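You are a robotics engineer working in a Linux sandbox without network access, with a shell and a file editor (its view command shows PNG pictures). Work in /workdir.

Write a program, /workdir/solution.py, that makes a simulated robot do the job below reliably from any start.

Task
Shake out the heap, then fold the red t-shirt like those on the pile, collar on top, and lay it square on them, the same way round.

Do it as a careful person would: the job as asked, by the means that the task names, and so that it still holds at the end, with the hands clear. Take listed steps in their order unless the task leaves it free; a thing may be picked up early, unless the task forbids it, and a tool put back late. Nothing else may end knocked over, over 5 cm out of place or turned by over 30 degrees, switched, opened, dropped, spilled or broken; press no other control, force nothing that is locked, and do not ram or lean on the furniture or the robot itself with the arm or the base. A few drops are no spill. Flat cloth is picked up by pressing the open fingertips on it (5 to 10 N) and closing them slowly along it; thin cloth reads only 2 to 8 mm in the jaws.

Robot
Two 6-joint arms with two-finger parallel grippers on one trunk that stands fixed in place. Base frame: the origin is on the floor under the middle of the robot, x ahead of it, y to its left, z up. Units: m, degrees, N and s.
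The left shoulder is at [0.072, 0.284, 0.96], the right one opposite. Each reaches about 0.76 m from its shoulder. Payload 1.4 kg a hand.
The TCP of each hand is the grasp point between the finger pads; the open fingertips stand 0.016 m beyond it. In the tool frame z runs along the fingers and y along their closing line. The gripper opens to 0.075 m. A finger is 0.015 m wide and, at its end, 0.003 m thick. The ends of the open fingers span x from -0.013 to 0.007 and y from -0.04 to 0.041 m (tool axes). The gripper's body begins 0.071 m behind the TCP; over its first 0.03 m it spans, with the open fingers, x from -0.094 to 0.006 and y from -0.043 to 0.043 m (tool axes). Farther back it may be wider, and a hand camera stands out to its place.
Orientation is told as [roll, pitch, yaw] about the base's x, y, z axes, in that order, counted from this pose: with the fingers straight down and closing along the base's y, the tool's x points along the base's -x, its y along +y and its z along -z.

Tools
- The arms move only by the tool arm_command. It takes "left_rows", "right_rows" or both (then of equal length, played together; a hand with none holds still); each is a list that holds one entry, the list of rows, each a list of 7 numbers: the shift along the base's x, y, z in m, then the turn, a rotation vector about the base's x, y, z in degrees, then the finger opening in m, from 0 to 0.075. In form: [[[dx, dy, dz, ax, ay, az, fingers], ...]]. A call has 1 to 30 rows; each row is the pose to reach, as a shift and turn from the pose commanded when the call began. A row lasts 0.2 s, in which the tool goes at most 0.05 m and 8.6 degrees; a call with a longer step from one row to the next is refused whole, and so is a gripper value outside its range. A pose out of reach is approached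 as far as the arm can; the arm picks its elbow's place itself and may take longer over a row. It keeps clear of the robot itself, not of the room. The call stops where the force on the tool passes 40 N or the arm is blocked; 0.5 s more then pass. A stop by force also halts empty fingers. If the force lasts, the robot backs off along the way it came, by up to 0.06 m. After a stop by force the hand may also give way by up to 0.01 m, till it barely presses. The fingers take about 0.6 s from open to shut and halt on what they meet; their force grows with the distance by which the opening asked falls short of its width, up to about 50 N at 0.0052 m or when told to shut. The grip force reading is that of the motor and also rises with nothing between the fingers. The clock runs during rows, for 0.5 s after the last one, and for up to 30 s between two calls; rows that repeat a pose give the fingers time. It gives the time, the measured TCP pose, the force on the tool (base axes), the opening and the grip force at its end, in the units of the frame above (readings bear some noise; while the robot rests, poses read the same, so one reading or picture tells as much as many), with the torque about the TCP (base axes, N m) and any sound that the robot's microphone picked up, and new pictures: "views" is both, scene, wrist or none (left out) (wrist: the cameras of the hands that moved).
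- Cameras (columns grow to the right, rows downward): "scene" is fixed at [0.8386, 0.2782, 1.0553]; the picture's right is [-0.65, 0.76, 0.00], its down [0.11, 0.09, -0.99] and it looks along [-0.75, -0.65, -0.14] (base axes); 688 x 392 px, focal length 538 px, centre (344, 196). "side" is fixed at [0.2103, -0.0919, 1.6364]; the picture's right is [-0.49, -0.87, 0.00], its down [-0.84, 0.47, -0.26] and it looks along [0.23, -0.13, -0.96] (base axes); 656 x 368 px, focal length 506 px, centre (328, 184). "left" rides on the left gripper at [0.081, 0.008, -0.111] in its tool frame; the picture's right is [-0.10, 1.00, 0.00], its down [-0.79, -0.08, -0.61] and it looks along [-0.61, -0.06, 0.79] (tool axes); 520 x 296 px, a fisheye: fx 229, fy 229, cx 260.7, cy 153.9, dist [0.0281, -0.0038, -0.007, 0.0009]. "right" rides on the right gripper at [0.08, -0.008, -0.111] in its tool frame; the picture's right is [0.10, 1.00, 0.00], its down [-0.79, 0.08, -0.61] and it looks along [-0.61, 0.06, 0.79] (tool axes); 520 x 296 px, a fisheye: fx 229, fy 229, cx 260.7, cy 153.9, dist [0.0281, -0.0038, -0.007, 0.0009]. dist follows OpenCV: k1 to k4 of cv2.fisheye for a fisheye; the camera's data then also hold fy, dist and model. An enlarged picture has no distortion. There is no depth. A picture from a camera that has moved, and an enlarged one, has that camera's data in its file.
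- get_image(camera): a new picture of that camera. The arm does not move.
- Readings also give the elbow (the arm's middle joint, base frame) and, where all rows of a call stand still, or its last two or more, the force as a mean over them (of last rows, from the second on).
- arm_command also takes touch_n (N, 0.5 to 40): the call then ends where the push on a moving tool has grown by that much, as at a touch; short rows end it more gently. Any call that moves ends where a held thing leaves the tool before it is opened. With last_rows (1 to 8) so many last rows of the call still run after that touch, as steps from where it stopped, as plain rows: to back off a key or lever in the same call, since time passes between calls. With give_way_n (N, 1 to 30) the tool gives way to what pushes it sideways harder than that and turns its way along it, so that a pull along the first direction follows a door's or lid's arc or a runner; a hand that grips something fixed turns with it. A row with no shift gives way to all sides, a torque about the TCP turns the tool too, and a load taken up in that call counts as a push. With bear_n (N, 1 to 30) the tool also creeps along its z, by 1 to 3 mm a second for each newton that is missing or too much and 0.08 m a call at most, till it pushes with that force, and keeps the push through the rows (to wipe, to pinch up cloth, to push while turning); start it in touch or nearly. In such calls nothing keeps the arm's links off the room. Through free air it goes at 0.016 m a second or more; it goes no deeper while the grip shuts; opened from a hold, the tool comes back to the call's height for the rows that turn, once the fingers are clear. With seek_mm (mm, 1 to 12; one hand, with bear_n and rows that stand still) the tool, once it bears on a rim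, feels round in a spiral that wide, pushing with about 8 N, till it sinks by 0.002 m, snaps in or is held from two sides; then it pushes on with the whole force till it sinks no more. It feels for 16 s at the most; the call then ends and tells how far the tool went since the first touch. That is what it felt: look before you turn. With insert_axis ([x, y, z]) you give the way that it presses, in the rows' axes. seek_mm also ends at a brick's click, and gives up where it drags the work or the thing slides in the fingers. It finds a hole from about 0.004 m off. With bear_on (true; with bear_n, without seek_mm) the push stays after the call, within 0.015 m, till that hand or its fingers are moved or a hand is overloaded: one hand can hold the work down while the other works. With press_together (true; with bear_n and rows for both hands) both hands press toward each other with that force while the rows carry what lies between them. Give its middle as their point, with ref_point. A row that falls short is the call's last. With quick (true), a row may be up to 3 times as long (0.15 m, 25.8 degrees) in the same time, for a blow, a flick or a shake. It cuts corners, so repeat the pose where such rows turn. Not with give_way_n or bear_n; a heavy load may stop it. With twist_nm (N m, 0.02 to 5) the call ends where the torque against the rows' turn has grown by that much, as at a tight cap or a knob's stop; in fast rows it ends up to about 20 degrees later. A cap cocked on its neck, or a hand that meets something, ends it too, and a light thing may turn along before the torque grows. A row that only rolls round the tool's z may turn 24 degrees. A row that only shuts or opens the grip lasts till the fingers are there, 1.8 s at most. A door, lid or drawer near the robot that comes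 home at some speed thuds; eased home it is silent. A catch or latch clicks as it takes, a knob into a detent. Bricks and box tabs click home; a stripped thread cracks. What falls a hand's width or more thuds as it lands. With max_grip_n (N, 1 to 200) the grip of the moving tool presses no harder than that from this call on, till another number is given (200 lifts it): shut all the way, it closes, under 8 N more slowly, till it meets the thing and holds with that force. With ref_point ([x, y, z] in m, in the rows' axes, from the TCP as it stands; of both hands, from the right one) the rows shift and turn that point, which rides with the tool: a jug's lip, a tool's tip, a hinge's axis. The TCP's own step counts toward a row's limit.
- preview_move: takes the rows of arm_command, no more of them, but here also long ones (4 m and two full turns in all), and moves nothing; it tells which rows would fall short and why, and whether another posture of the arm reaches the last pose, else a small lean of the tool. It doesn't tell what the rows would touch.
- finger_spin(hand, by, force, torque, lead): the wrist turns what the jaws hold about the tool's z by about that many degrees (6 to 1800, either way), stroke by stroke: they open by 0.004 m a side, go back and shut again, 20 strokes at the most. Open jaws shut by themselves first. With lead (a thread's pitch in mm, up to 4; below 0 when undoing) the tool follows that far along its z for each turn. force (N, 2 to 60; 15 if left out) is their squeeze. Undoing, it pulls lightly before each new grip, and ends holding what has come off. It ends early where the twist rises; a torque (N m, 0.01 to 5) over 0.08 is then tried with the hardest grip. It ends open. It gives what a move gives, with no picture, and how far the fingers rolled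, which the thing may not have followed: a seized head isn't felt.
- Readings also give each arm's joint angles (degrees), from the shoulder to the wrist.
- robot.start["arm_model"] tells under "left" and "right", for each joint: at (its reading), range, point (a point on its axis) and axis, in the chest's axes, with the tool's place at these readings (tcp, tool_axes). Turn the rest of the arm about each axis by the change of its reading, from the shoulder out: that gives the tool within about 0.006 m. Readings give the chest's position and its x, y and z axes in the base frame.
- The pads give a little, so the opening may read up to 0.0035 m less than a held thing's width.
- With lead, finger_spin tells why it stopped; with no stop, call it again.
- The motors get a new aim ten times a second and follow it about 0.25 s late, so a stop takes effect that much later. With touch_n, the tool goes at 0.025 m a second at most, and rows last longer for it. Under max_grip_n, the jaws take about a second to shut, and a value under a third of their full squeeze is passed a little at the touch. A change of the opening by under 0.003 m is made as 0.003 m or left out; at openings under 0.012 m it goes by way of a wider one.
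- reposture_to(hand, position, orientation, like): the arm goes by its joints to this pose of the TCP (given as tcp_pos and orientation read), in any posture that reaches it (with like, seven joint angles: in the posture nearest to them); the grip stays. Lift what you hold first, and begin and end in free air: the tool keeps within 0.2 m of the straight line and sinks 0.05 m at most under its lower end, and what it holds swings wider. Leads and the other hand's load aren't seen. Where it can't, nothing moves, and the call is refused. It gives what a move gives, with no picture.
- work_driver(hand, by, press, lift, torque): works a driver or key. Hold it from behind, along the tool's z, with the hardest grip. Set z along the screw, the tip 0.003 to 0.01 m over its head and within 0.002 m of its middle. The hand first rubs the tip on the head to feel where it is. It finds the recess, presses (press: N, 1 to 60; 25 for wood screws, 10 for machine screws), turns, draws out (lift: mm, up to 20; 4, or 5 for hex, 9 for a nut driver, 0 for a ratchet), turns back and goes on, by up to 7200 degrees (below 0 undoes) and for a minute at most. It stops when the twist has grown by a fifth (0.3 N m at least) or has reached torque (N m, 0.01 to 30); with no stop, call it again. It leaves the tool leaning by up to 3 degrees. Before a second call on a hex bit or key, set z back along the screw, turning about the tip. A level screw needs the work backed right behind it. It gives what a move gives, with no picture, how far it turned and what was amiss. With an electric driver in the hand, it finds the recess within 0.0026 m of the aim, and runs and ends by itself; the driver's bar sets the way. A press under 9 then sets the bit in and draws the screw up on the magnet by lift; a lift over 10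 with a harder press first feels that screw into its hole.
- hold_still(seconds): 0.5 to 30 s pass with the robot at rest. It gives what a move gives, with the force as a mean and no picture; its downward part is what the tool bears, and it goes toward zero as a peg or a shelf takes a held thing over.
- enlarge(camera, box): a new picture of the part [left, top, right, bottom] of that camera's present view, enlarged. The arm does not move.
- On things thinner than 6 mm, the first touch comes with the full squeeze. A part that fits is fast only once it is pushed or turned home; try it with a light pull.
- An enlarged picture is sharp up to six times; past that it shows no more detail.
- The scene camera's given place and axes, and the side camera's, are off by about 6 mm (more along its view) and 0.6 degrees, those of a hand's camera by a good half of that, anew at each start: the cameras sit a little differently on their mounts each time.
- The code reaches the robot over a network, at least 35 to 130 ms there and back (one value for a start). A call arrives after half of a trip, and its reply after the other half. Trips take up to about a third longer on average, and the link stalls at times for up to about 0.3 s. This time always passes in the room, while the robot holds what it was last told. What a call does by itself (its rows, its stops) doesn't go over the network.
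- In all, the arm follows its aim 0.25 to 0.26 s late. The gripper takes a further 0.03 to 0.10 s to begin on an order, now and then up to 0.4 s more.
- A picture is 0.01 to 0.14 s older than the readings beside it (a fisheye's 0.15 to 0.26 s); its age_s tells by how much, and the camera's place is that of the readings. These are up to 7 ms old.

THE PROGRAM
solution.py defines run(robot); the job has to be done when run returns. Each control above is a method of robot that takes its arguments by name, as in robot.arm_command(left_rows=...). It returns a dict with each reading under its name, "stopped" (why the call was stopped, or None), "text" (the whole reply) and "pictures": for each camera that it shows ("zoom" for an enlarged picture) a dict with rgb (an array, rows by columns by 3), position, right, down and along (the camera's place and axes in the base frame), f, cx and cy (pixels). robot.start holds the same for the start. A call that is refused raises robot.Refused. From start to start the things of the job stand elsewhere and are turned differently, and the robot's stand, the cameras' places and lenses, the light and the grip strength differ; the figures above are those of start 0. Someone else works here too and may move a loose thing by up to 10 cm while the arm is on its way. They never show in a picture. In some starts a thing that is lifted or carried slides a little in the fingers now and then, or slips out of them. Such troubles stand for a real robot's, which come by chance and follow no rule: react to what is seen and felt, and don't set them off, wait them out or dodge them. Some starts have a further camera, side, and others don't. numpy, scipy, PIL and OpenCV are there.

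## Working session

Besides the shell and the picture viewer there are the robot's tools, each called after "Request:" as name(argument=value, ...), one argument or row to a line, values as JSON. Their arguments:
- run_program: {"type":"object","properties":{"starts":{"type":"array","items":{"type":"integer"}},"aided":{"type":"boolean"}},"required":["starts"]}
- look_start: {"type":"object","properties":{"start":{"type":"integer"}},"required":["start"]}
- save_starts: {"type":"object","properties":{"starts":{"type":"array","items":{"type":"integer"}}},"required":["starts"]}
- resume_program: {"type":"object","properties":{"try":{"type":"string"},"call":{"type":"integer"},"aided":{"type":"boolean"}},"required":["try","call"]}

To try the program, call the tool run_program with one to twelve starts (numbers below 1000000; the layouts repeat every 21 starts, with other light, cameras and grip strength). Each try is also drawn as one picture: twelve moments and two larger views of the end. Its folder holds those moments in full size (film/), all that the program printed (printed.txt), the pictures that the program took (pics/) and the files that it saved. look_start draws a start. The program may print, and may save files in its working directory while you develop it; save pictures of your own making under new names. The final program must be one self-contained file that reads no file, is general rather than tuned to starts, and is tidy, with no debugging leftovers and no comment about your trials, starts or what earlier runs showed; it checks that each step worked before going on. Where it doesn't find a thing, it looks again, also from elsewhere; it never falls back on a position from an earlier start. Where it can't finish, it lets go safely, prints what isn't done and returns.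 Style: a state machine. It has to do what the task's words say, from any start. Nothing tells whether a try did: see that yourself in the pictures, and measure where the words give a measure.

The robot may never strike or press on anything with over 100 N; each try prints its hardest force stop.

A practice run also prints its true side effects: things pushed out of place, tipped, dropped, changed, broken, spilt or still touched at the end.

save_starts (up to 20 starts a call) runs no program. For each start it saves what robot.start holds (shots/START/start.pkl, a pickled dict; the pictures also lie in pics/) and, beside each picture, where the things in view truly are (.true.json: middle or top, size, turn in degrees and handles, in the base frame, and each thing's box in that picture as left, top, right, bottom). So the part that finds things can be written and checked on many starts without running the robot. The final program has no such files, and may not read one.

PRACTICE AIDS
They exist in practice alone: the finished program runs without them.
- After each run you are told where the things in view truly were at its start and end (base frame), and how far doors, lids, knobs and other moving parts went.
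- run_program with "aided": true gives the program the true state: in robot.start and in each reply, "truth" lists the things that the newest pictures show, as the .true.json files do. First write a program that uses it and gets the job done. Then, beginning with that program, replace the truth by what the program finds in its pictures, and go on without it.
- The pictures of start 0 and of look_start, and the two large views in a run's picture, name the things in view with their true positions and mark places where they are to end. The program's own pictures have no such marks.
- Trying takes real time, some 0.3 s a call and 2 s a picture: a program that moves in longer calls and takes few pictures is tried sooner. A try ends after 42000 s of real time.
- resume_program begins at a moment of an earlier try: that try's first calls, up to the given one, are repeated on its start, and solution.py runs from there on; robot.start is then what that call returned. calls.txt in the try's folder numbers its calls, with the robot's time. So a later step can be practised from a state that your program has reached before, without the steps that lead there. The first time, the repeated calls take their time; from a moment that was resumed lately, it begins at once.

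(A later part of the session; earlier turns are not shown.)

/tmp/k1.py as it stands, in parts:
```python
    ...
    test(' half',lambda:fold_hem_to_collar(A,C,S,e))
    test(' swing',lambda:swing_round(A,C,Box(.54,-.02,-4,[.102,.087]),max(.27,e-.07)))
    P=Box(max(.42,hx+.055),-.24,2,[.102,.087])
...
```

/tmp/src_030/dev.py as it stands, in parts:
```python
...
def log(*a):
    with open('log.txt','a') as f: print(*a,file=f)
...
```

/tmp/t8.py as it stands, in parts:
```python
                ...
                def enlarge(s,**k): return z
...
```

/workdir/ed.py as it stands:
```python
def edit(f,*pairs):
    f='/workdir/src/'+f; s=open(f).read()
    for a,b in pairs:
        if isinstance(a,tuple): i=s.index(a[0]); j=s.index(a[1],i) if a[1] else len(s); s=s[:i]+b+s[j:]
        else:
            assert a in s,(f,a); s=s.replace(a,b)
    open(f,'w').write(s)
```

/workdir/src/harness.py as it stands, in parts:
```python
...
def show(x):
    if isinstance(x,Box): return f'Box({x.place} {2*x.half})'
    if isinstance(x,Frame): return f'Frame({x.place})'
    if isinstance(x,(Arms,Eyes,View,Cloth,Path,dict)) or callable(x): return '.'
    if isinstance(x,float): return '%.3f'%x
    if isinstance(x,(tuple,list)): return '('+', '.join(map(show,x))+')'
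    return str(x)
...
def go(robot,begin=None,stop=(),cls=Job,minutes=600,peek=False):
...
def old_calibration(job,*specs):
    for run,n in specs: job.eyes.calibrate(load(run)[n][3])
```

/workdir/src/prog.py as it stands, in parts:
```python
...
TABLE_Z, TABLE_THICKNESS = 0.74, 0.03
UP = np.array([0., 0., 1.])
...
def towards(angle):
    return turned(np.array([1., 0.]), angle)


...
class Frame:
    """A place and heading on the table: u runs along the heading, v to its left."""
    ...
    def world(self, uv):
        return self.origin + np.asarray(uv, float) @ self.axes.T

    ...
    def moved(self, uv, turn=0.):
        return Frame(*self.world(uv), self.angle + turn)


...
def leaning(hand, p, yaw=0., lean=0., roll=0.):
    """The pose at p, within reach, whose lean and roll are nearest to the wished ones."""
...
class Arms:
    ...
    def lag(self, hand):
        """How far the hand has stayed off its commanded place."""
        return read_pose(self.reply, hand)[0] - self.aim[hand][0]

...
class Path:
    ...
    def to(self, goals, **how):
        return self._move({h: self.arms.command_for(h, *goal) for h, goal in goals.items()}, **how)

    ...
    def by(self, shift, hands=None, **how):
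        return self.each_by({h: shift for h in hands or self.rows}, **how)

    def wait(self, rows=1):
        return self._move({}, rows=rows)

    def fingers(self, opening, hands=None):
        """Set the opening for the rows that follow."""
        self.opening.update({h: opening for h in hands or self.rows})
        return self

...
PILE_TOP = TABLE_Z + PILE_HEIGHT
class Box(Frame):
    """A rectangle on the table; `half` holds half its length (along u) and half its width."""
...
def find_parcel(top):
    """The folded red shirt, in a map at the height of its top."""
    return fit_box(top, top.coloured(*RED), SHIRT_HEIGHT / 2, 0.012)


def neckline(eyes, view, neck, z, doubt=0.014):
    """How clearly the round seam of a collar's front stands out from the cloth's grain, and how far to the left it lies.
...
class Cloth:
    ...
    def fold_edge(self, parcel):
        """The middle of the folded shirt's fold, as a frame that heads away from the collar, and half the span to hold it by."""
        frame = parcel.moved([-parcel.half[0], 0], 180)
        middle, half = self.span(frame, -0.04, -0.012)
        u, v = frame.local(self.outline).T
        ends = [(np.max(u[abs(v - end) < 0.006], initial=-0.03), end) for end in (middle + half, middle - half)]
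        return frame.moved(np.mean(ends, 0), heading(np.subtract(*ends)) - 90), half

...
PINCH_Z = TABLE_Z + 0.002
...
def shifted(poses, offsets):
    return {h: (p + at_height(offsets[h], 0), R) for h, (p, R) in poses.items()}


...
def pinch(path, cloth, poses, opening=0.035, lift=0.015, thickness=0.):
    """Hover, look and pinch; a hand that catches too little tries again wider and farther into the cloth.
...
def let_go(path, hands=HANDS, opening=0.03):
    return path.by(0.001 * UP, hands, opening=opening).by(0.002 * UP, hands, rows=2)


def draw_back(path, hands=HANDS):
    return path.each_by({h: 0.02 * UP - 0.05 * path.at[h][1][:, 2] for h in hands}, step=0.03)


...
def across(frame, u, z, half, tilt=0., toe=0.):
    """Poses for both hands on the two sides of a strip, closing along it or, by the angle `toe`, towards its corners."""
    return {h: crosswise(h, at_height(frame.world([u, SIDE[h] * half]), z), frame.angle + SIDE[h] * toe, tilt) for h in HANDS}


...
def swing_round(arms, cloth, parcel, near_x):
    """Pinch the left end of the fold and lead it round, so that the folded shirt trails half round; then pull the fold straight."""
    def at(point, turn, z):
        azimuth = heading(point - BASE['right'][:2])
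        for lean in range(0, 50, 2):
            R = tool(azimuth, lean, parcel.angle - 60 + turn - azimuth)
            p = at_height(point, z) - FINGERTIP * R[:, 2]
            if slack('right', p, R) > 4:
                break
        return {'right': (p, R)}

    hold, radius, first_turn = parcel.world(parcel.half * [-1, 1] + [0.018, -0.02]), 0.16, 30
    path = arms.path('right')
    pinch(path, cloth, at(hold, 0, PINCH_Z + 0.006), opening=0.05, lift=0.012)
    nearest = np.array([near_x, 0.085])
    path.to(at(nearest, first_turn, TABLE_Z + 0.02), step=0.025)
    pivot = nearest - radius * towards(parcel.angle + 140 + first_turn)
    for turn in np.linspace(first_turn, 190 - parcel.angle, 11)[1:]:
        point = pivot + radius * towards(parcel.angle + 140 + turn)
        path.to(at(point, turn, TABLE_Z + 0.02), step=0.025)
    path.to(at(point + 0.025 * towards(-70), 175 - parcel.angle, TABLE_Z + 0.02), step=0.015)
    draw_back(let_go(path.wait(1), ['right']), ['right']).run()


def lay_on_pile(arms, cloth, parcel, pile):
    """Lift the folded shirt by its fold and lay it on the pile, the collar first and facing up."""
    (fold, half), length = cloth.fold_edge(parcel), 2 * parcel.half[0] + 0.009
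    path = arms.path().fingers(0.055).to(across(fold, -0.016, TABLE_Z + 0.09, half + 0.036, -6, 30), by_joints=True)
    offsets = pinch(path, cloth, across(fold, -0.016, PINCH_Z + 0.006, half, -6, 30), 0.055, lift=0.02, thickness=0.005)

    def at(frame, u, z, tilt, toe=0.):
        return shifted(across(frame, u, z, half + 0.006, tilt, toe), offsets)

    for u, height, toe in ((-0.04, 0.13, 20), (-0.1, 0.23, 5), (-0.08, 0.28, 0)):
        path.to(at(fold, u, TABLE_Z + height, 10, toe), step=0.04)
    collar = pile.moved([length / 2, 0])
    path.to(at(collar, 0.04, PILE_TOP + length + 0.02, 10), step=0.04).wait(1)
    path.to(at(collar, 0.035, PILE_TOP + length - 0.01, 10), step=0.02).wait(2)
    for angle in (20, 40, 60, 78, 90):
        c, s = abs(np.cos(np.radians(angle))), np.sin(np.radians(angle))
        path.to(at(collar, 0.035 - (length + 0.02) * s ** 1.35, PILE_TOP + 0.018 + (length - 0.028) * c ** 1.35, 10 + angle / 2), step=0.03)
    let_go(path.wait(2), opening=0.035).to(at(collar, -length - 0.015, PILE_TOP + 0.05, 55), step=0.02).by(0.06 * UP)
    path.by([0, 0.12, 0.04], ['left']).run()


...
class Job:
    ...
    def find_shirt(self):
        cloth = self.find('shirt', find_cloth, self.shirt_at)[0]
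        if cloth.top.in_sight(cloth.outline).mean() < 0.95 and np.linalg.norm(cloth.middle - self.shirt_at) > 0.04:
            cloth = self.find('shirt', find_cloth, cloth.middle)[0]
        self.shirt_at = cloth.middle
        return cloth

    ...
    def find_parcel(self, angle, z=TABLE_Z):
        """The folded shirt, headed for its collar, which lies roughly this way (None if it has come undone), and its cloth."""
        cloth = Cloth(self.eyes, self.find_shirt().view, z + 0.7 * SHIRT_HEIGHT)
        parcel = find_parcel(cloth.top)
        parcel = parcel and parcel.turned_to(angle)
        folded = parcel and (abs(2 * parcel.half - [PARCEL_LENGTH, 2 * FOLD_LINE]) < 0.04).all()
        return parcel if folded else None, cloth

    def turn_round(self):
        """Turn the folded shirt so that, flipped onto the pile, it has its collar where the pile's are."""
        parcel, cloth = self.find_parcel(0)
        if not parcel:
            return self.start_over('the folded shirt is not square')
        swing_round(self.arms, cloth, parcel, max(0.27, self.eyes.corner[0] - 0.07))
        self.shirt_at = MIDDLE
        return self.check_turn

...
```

View /workdir/view/a.jpg

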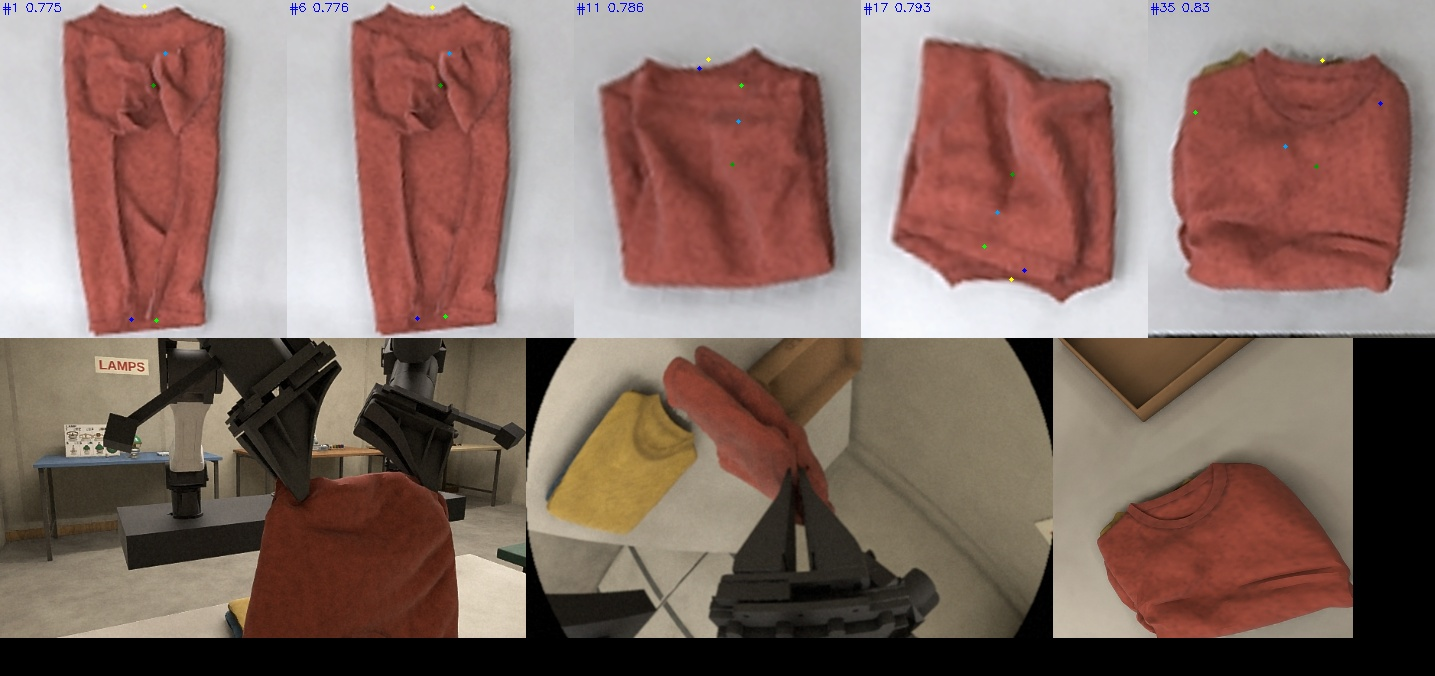

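View /workdir/runs/032_start106/film.png

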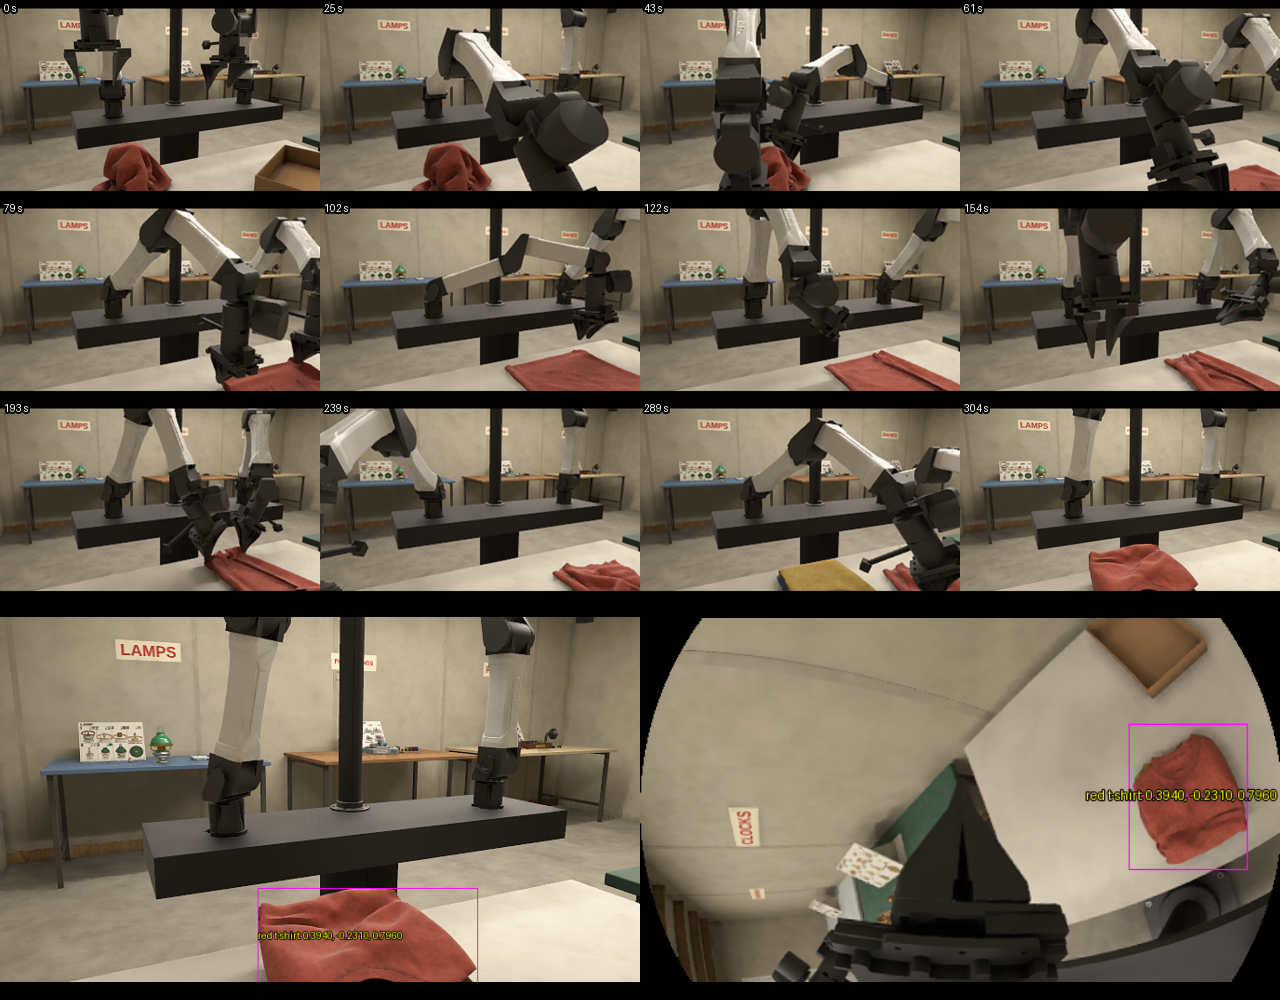

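```bash
cd /workdir; cat > /tmp/ed33a.py <<'E'
import sys; sys.path.insert(0,'/workdir')
from ed import edit
edit('p6_moves.py',
('''Pinch the left end of the fold and lead it round, so that the folded shirt trails half round; then pull the fold straight."""''','''Pinch the right end of the fold and lead it round, so that the folded shirt trails half round with its fold taut."""'''),
(("    hold, radius, first_turn","def lay_on_pile"),'''    hold, radius = parcel.world([0.017, 0.02] - parcel.half), 0.17
    path = arms.path('right')
    pinch(path, cloth, at(hold, 0, PINCH_Z + 0.006), opening=0.05, lift=0.012)
    pivot = np.array([near_x, -0.13]) - radius * towards(220)
    for turn in np.linspace(0, 190, 13):
        path.to(at(pivot + radius * towards(220 + turn), min(turn, 180) - parcel.angle, TABLE_Z + 0.02), step=0.025)
    draw_back(let_go(path.wait(1), ['right']), ['right']).run()


'''))
edit('p8_job.py',("max(0.27, self.eyes.corner[0] - 0.07)","max(0.3, self.eyes.corner[0] - 0.03)"))
E
python3 /tmp/ed33a.py; python3 build.py; sed -i 's/max(.27,e-.07)))$/max(.3,e-.03)))/' /tmp/k1.py; python3 /tmp/k1.py swing | cut -c1-250
cat > src/x33.py <<'E'
from harness import *
import prog
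def begin(job):
    old_calibration(job,('031_start106',0),('031_start106',1))
    job.tray_home=Box(0.527,0.091,114.754,[.1275,.096]); job.tray=Box(.794,-.375,3.5,[.1265,.097])
    job.shirt=Frame(.292,.02,.2); job.shirt_at=np.array([.5,.02]); job.tucks=9
    return job.fold_in_half
def side_view(job):
    x,y=job.pile.origin
    job.arms.path('left').to({'left':leaning('left',[x,y+.24,.80],-90,62)},by_joints=True,opening=.07).wait(2).run(views='wrist')
    job.arms.robot.enlarge(camera='left',box=[160,20,360,160])
def lay(arms,cloth,parcel,pile):
    R=arms.robot
    (fold, half), length = cloth.fold_edge(parcel), 2 * parcel.half[0] + 0.009
    log('    fold',show(fold),half)
    path = arms.path().fingers(0.055).to(across(fold, -0.016, TABLE_Z + 0.09, half + 0.036, -6, 30), by_joints=True)
    offsets = pinch(path, cloth, across(fold, -0.016, PINCH_Z + 0.006, half, -6, 30), 0.055, lift=0.02, thickness=0.004)
    extra=[.006]
    def at(frame, u, z, tilt, toe=0.):
        return shifted(across(frame, u, z, half + extra[0], tilt, toe), offsets)
    for u, height, toe in ((-0.04, 0.13, 20), (-0.1, 0.23, 5), (-0.08, 0.28, 0)):
        path.to(at(fold, u, TABLE_Z + height, 10, toe), step=0.04)
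    collar = pile.moved([length / 2, 0])
    path.to(at(collar, 0.04, PILE_TOP + length + 0.09, 10), step=0.04).wait(1).run(views='both')
    for extra[0] in (.012,.018,.024):
        path.to(at(collar, 0.04, PILE_TOP + length + 0.09, 10)).wait(1).run(views='both')
        d=(arms.lag('right')-arms.lag('left'))[1]/2; log('    lag',extra,d)
        if d>.009: extra[0]-=.005; break
    path.to(at(collar, 0.035, PILE_TOP + length - 0.01, 10), step=0.025).wait(2)
    for angle in (20, 40, 60, 78, 90):
        c, s = abs(np.cos(np.radians(angle))), np.sin(np.radians(angle))
        path.to(at(collar, 0.035 - (length + 0.02) * s ** 1.35, PILE_TOP + 0.018 + (length - 0.028) * c ** 1.35, 10 + angle / 2), step=0.03)
        if angle in(40,60): path.run(views='wrist')
    path.wait(2).run(views='wrist')
    let_go(path, opening=0.035).run(views='wrist')
    path.to(at(collar, -length - 0.015, PILE_TOP + 0.05, 55), step=0.02).run(views='wrist')
    path.by(0.06 * UP).by([0, 0.12, 0.04], ['left']).run()
class J(Job):
    def check_stack(s):
        s.find_parcel(s.pile.angle,PILE_TOP)
        c=s.find_shirt(); log(neckline(s.eyes,c.view,s.pile.moved([s.pile.half[0]+.005,0]),.796,.06))
        side_view(s); raise Stop
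E
cat > solution.py <<'E'
import sys; sys.path.insert(0,'/workdir/src')
from x33 import *
def run(robot):
    prog.lay_on_pile=lay
    go(robot,begin,cls=J,minutes=70)
E
python3 -c "
import solution
from prog import *
print(leaning('left',[.42,.02,.80],-90,62))"
```

```text
hem_x 0.295
 swing t 25  bad 0 [] []
hem_x 0.295
 swing t 25  bad 0 [] []
hem_x 0.315
 swing t 25  bad 0 [] []
hem_x 0.365
 swing t 24  bad 0 [] []
hem_x 0.39
 swing t 24  bad 0 [] []
```

```bash
cd /workdir; ls; cat solution.py; cat src/x33.py; wc -l src/p*.py
```

```text
build.py
calib_an.py
coll.py
ed.py
exp
fake.py
hand_masks.pkl
layouts.py
log.txt
mont.py
pics
res.py
runs
seq.py
shots
show.py
smoke.py
solution.py
src
st.py
start0
tools_tmp
top.py
tops.py
view
vs2.py
vsearch.py
import sys; sys.path.insert(0,'/workdir/src')
from x33 import *
def run(robot):
    prog.lay_on_pile=lay
    go(robot,begin,cls=J,minutes=70)
from harness import *
import prog
def begin(job):
    old_calibration(job,('031_start106',0),('031_start106',1))
    job.tray_home=Box(0.527,0.091,114.754,[.1275,.096]); job.tray=Box(.794,-.375,3.5,[.1265,.097])
    job.shirt=Frame(.292,.02,.2); job.shirt_at=np.array([.5,.02]); job.tucks=9
    return job.fold_in_half
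def side_view(job):
    x,y=job.pile.origin
    job.arms.path('left').to({'left':leaning('left',[x,y+.24,.80],-90,62)},by_joints=True,opening=.07).wait(2).run(views='wrist')
    job.arms.robot.enlarge(camera='left',box=[160,20,360,160])
def lay(arms,cloth,parcel,pile):
    R=arms.robot
    (fold, half), length = cloth.fold_edge(parcel), 2 * parcel.half[0] + 0.009
    log('    fold',show(fold),half)
    path = arms.path().fingers(0.055).to(across(fold, -0.016, TABLE_Z + 0.09, half + 0.036, -6, 30), by_joints=True)
    offsets = pinch(path, cloth, across(fold, -0.016, PINCH_Z + 0.006, half, -6, 30), 0.055, lift=0.02, thickness=0.004)
    extra=[.006]
    def at(frame, u, z, tilt, toe=0.):
        return shifted(across(frame, u, z, half + extra[0], tilt, toe), offsets)
    for u, height, toe in ((-0.04, 0.13, 20), (-0.1, 0.23, 5), (-0.08, 0.28, 0)):
        path.to(at(fold, u, TABLE_Z + height, 10, toe), step=0.04)
    collar = pile.moved([length / 2, 0])
    path.to(at(collar, 0.04, PILE_TOP + length + 0.09, 10), step=0.04).wait(1).run(views='both')
    for extra[0] in (.012,.018,.024):
        path.to(at(collar, 0.04, PILE_TOP + length + 0.09, 10)).wait(1).run(views='both')
        d=(arms.lag('right')-arms.lag('left'))[1]/2; log('    lag',extra,d)
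        if d>.009: extra[0]-=.005; break
    path.to(at(collar, 0.035, PILE_TOP + length - 0.01, 10), step=0.025).wait(2)
    for angle in (20, 40, 60, 78, 90):
        c, s = abs(np.cos(np.radians(angle))), np.sin(np.radians(angle))
        path.to(at(collar, 0.035 - (length + 0.02) * s ** 1.35, PILE_TOP + 0.018 + (length - 0.028) * c ** 1.35, 10 + angle / 2), step=0.03)
        if angle in(40,60): path.run(views='wrist')
    path.wait(2).run(views='wrist')
    let_go(path, opening=0.035).run(views='wrist')
    path.to(at(collar, -length - 0.015, PILE_TOP + 0.05, 55), step=0.02).run(views='wrist')
    path.by(0.06 * UP).by([0, 0.12, 0.04], ['left']).run()
class J(Job):
    def check_stack(s):
        s.find_parcel(s.pile.angle,PILE_TOP)
        c=s.find_shirt(); log(neckline(s.eyes,c.view,s.pile.moved([s.pile.half[0]+.005,0]),.796,.06))
        side_view(s); raise Stop
   185 src/p1_geom.py
   141 src/p2_arms.py
   270 src/p3_cam.py
   114 src/p4_things.py
   187 src/p5_shirt.py
   304 src/p6_moves.py
   185 src/p7_slide.py
   377 src/p8_job.py
  1763 src/prog.py
  3526 total
```

```bash
cd /workdir; python3 -c "import solution; print('ok')"; cat src/p1_geom.py src/p2_arms.py
```

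```text
ok
"""Shake out a red t-shirt, fold it like those on the pile and lay it on them."""
from collections import Counter

import cv2
import numpy as np
from scipy.ndimage import map_coordinates
from scipy.optimize import least_squares
from scipy.spatial.transform import Rotation

HANDS = ('left', 'right')
TABLE_Z, TABLE_THICKNESS = 0.74, 0.03
UP = np.array([0., 0., 1.])


class Trouble(Exception):
    """A step did not work; the message says how."""


# ---------------------------------------------------------------- geometry

def rx(a):
    c, s = np.cos(np.radians(a)), np.sin(np.radians(a))
    return np.array([[1, 0, 0], [0, c, -s], [0, s, c]])


def ry(a):
    c, s = np.cos(np.radians(a)), np.sin(np.radians(a))
    return np.array([[c, 0, s], [0, 1, 0], [-s, 0, c]])


def rz(a):
    c, s = np.cos(np.radians(a)), np.sin(np.radians(a))
    return np.array([[c, -s, 0], [s, c, 0], [0, 0, 1]])


def to_rotvec(R):
    return Rotation.from_matrix(R).as_rotvec(degrees=True)


def from_rotvec(v):
    return Rotation.from_rotvec(v, degrees=True).as_matrix()


def heading(v):
    return np.degrees(np.arctan2(v[..., 1], v[..., 0]))


def wrap(a, period=360):
    return (a + period / 2) % period - period / 2


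def unit(v):
    return v / np.linalg.norm(v, axis=-1, keepdims=True)


def turned(vectors, angles):
    c, s = np.cos(np.radians(angles)), np.sin(np.radians(angles))
    return np.stack([c * vectors[..., 0] - s * vectors[..., 1], s * vectors[..., 0] + c * vectors[..., 1]], -1)


def towards(angle):
    return turned(np.array([1., 0.]), angle)


def at_height(xy, z):
    xy = np.asarray(xy, float)[..., :2]
    return np.concatenate([xy, np.full(xy.shape[:-1] + (1,), z)], -1)


class Frame:
    """A place and heading on the table: u runs along the heading, v to its left."""

    def __init__(self, x, y, angle):
        self.origin, self.angle = np.array([x, y], float), float(angle)
        self.axes, self.place = rz(angle)[:2, :2], np.array([x, y, angle], float)

    def world(self, uv):
        return self.origin + np.asarray(uv, float) @ self.axes.T

    def local(self, xy):
        return (np.asarray(xy, float)[..., :2] - self.origin) @ self.axes

    def moved(self, uv, turn=0.):
        return Frame(*self.world(uv), self.angle + turn)


# -------------------------------------------------------------- kinematics

DOWN = np.diag([-1., 1., -1.])
SIDE = {'left': 1., 'right': -1.}
BASE = {'left': np.array([0.06, 0.3, 0.96]), 'right': np.array([0.06, -0.3, 0.96])}
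UPPER_ARM, FOREARM, FOREARM_RISE, WRIST_LINK = 0.264, 0.245, 0.06, 0.074
WRIST_TO_TCP = np.array([0.044, 0., 0.1663])
TCP_TO_CAMERA = np.array([0.081, 0., -0.111])
TRUNK_FRONT, TRUNK_TOP = 0.165, 0.93
FINGERTIP = 0.016
JOINT_LOW = np.array([-148., -88., 30., -88., 2., -118.])  # a straighter elbow misreads forces
JOINT_HIGH = np.array([173., 118., 175., 88., 178., 118.])


def tool(yaw=0., lean=0., roll=0.):
    """Fingers down, leaned towards the heading `yaw`, closing across it unless rolled."""
    return rz(yaw) @ ry(-lean) @ rz(roll) @ DOWN


def forward(hand, q):
    s = -SIDE[hand]
    R = rz(s * q[0])
    p = BASE[hand] + R @ [0.02, 0, 0]
    R = R @ ry(q[1])
    p = p + R @ [0, 0, UPPER_ARM]
    R = R @ ry(q[2] - 90)
    p = p + R @ [FOREARM, 0, FOREARM_RISE]
    R = R @ ry(q[3] - 90)
    p = p + R @ [0, 0, -WRIST_LINK]
    R = R @ rx(-s * (q[4] - 90)) @ rz(-s * q[5]) @ DOWN
    return p + R @ WRIST_TO_TCP, R


def inverse(hand, p, R):
    s = -SIDE[hand]
    w = p - R @ WRIST_TO_TCP - BASE[hand]
    azimuth = heading(w)
    M = rz(-azimuth) @ R @ DOWN
    pitch = np.arctan2(M[0, 2], M[2, 2])
    swing = np.degrees(np.arcsin(np.clip(-M[1, 2], -1, 1)))
    roll = np.degrees(np.arctan2(M[1, 0], M[1, 1]))
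    x = np.hypot(w[0], w[1]) - 0.02 + WRIST_LINK * np.sin(pitch)
    z = w[2] + WRIST_LINK * np.cos(pitch)
    fore = np.hypot(FOREARM, FOREARM_RISE)
    c = (x * x + z * z - UPPER_ARM ** 2 - fore ** 2) / (2 * UPPER_ARM * fore)
    if abs(c) > 1:
        return None
    bend = np.arccos(c)
    q2 = np.degrees(np.arctan2(x, z) - np.arctan2(fore * np.sin(bend), UPPER_ARM + fore * c))
    q3 = np.degrees(bend + np.arctan2(FOREARM_RISE, FOREARM))
    return np.array([s * azimuth, q2, q3, np.degrees(pitch) - q2 - q3 + 180, 90 - s * swing, -s * roll])


def misplacement(hand, joints, errors):
    """How the hand is truly turned (a rotation vector) and shifted if its joints are off their readings by these errors."""
    (p, R), (true_p, true_R) = forward(hand, joints), forward(hand, joints + errors)
    return to_rotvec(true_R @ R.T), true_p - p


def slack(hand, p, R):
    """Degrees left to the nearest joint limit; negative when the pose is out of reach."""
    q = inverse(hand, np.asarray(p, float), R)
    return -99. if q is None else min((q - JOINT_LOW).min(), (JOINT_HIGH - q).min())


def within_reach(hand, p, R, most=0.06):
    """The pose itself or, if it lies just beyond the arm's reach, the nearest one towards the shoulder."""
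    inward = unit(BASE[hand] - p + R @ WRIST_TO_TCP)
    for distance in np.arange(0, most, 0.002):
        if inverse(hand, p + (distance - 0.003) * inward, R) is not None and slack(hand, p + distance * inward, R) > 0.5:
            return p + distance * inward, R
    return p, R


def trunk_gap(p, R):
    """How far the hand's camera and wrist stay in front of the trunk."""
    return min((p + R @ TCP_TO_CAMERA)[0] - 0.02, (p - R @ WRIST_TO_TCP)[0] - 0.037) - TRUNK_FRONT


def arms_gap(poses):
    """Roughly the clearance between the two arms in these poses."""
    def points(hand, p, R):
        q = inverse(hand, p, R)
        turn = rz(-SIDE[hand] * q[0])
        shoulder = BASE[hand] + turn @ [0.02, 0, 0]
        elbow, forearm = shoulder + turn @ ry(q[1]) @ [0, 0, UPPER_ARM], turn @ ry(q[1] + q[2] - 90)
        bend, wrist = elbow + forearm @ [FOREARM, 0, FOREARM_RISE], p - R @ WRIST_TO_TCP
        links = ((shoulder, elbow), (elbow + forearm @ [0.05, 0, FOREARM_RISE], bend), (bend, wrist), (wrist, p),
                 (p - 0.11 * R[:, 2], p + R @ TCP_TO_CAMERA))
        return np.vstack([np.linspace(*link, 9) for link in links])

    left, right = (points(h, *poses[h]) for h in HANDS)
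    radii = np.repeat([0.06, 0.047, 0.061, 0.02, 0.012], 9)
    return (np.linalg.norm(left[:, None] - right, axis=-1) - radii - radii[:, None]).min()


def read_pose(reply, hand):
    turn = Rotation.from_euler('xyz', reply[hand + '_orientation'], degrees=True)
    return np.array(reply[hand + '_tcp_pos']), turn.as_matrix() @ DOWN


def leaning(hand, p, yaw=0., lean=0., roll=0.):
    """The pose at p, within reach, whose lean and roll are nearest to the wished ones."""
    p = np.array(p, float)
    rolls = np.linspace(roll, 0, 1 + int(abs(roll) / 8))
    for _, t, r in sorted((abs(t - lean) + abs(r - roll) / 2, t, r) for t in range(-30, 111, 2) for r in rolls):
        R = tool(yaw, t, r)
        if slack(hand, p, R) > 4 and (p[2] > TRUNK_TOP or trunk_gap(p, R) > 0):
            return p, R
    raise Trouble(f'the {hand} hand cannot reach {np.round(p, 2)}')


# ------------------------------------------------------------------ motion

class Arms:
    """Keeps the commanded poses and sends rows to the robot."""

    def __init__(self, robot, joint_errors):
        self.robot, self.reply, self.joint_errors = robot, robot.start, joint_errors
        self.aim = {h: read_pose(self.reply, h) for h in HANDS}
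        self.opening = {h: self.width(h) if self.width(h) > 0.015 else 0. for h in HANDS}
        self.in_step, self.deeper, self.least_gap = True, {h: 0. for h in HANDS}, -0.005

    def width(self, hand):
        return min(self.reply[hand + '_gripper_width'], 0.075)

    def holds(self, hand, thickness=0.):
        return self.opening[hand] == 0 and self.width(hand) > max(thickness, 0.0008)

    def lag(self, hand):
        """How far the hand has stayed off its commanded place."""
        return read_pose(self.reply, hand)[0] - self.aim[hand][0]

    def command_for(self, hand, p, R):
        """The pose to command for the hand to come to this one in spite of its joints' errors."""
        p, R = within_reach(hand, np.array(p, float), R, 0.15)
        joints = inverse(hand, p, R)
        if joints is not None:
            error = misplacement(hand, joints, self.joint_errors[hand])[1] * [1, 1, 0.5]
            p = p - np.minimum(error, [max(trunk_gap(p, R), 0), np.inf, np.inf])
        return p, R

    def path(self, *hands):
        return Path(self, hands or HANDS)

    def play(self, rows, views=None, **options):
        count = len(next(iter(rows.values())))
        for first in range(0, count, 30):
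            part = {h: r[first:first + 30] for h, r in rows.items()}
            arguments = {h + '_rows': [[[*map(float, p - self.aim[h][0]), *map(float, to_rotvec(R @ self.aim[h][1].T)),
                                         float(opening)] for p, R, opening in r]] for h, r in part.items()}
            if views and first + 30 >= count:
                arguments['views'] = views
            try:
                self.reply = self.robot.arm_command(**arguments, **options)
            except self.robot.Refused as refusal:
                raise Trouble(f'a move was refused: {refusal}')
            short = next((line for line in self.reply['text'].splitlines() if 'out of reach' in line), None)
            cut = self.reply['stopped'] or short
            for h, r in part.items():
                self.aim[h] = read_pose(self.reply, h) if cut else r[-1][:2]
                self.opening[h] = r[-1][2] if not cut else self.width(h) if self.width(h) > 0.015 else 0.
            if cut:
                self.in_step &= not short
                self.least_gap += 0.025 * ('other arm' in cut)
                raise Trouble(cut)
        return self.reply

    def get_in_step(self):
        """After a move fell short, the commanded poses are known only roughly: set them anew."""
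        if not self.in_step:
            for hand, (p, R) in self.aim.items():
                angles = Rotation.from_matrix(R @ DOWN).as_euler('xyz', degrees=True)
                try:
                    self.reply = self.robot.reposture_to(hand=hand, position=p.tolist(), orientation=angles.tolist(),
                                                         like=self.reply[hand + '_joint angles'])
                except self.robot.Refused:
                    self.aim[hand] = read_pose(self.reply, hand)
            self.in_step = True


class Path:
    """Rows for one or both hands, put together stretch by stretch."""

    def __init__(self, arms, hands):
        self.arms, self.rows = arms, {h: [] for h in hands}
        self.at, self.opening = dict(arms.aim), dict(arms.opening)

    @staticmethod
    def _between(hand, start, goal, count, by_joints):
        """Poses along the straight line or, if so wished or that leaves the reach, along the joints' way."""
        steps = np.arange(1, count + 1) / count
        turn = to_rotvec(goal[1] @ start[1].T)
        line = [within_reach(hand, start[0] + (goal[0] - start[0]) * s, from_rotvec(turn * s) @ start[1]) for s in steps]
        a, b = inverse(hand, *start), inverse(hand, *goal)
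        if a is None or b is None or not by_joints and all(slack(hand, *pose) > 0.4 for pose in line):
            return line
        return [forward(hand, a + (b - a) * s) for s in steps]

    def _move(self, goals, step=0.047, turn=8.3, rows=1, by_joints=False, opening=None):
        """Move the given hands together, in as few rows as the step and turn per row allow."""
        goals = {h: within_reach(h, *goal, 0.15) for h, goal in goals.items()}
        while True:
            poses = {h: self._between(h, self.at[h], g, rows, by_joints) for h, g in goals.items()}
            need = max([max(np.linalg.norm(b[0] - a[0]) / step, np.linalg.norm(to_rotvec(b[1] @ a[1].T)) / turn)
                        for h in poses for a, b in zip([self.at[h]] + poses[h], poses[h])], default=0)
            if need <= 1 or rows > 90:
                break
            rows = max(rows + 1, int(rows * need))
        for h in self.rows:
            begin = self.opening[h]
            if h in goals:
                self.at[h] = goals[h]
                self.opening[h] = begin if opening is None else opening
            widths = np.linspace(begin, self.opening[h], rows + 1)[1:]
            self.rows[h] += [(*pose, w) for pose, w in zip(poses.get(h, [self.at[h]] * rows), widths)]
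        return self

    def to(self, goals, **how):
        return self._move({h: self.arms.command_for(h, *goal) for h, goal in goals.items()}, **how)

    def each_by(self, shifts, **how):
        return self._move({h: (self.at[h][0] + shift, self.at[h][1]) for h, shift in shifts.items()}, **how)

    def by(self, shift, hands=None, **how):
        return self.each_by({h: shift for h in hands or self.rows}, **how)

    def wait(self, rows=1):
        return self._move({}, rows=rows)

    def fingers(self, opening, hands=None):
        """Set the opening for the rows that follow."""
        self.opening.update({h: opening for h in hands or self.rows})
        return self

    def run(self, **options):
        rows, self.rows = self.rows, {h: [] for h in self.rows}
        reply = self.arms.play(rows, **options)
        self.at, self.opening = dict(self.arms.aim), dict(self.arms.opening)
        return reply
```

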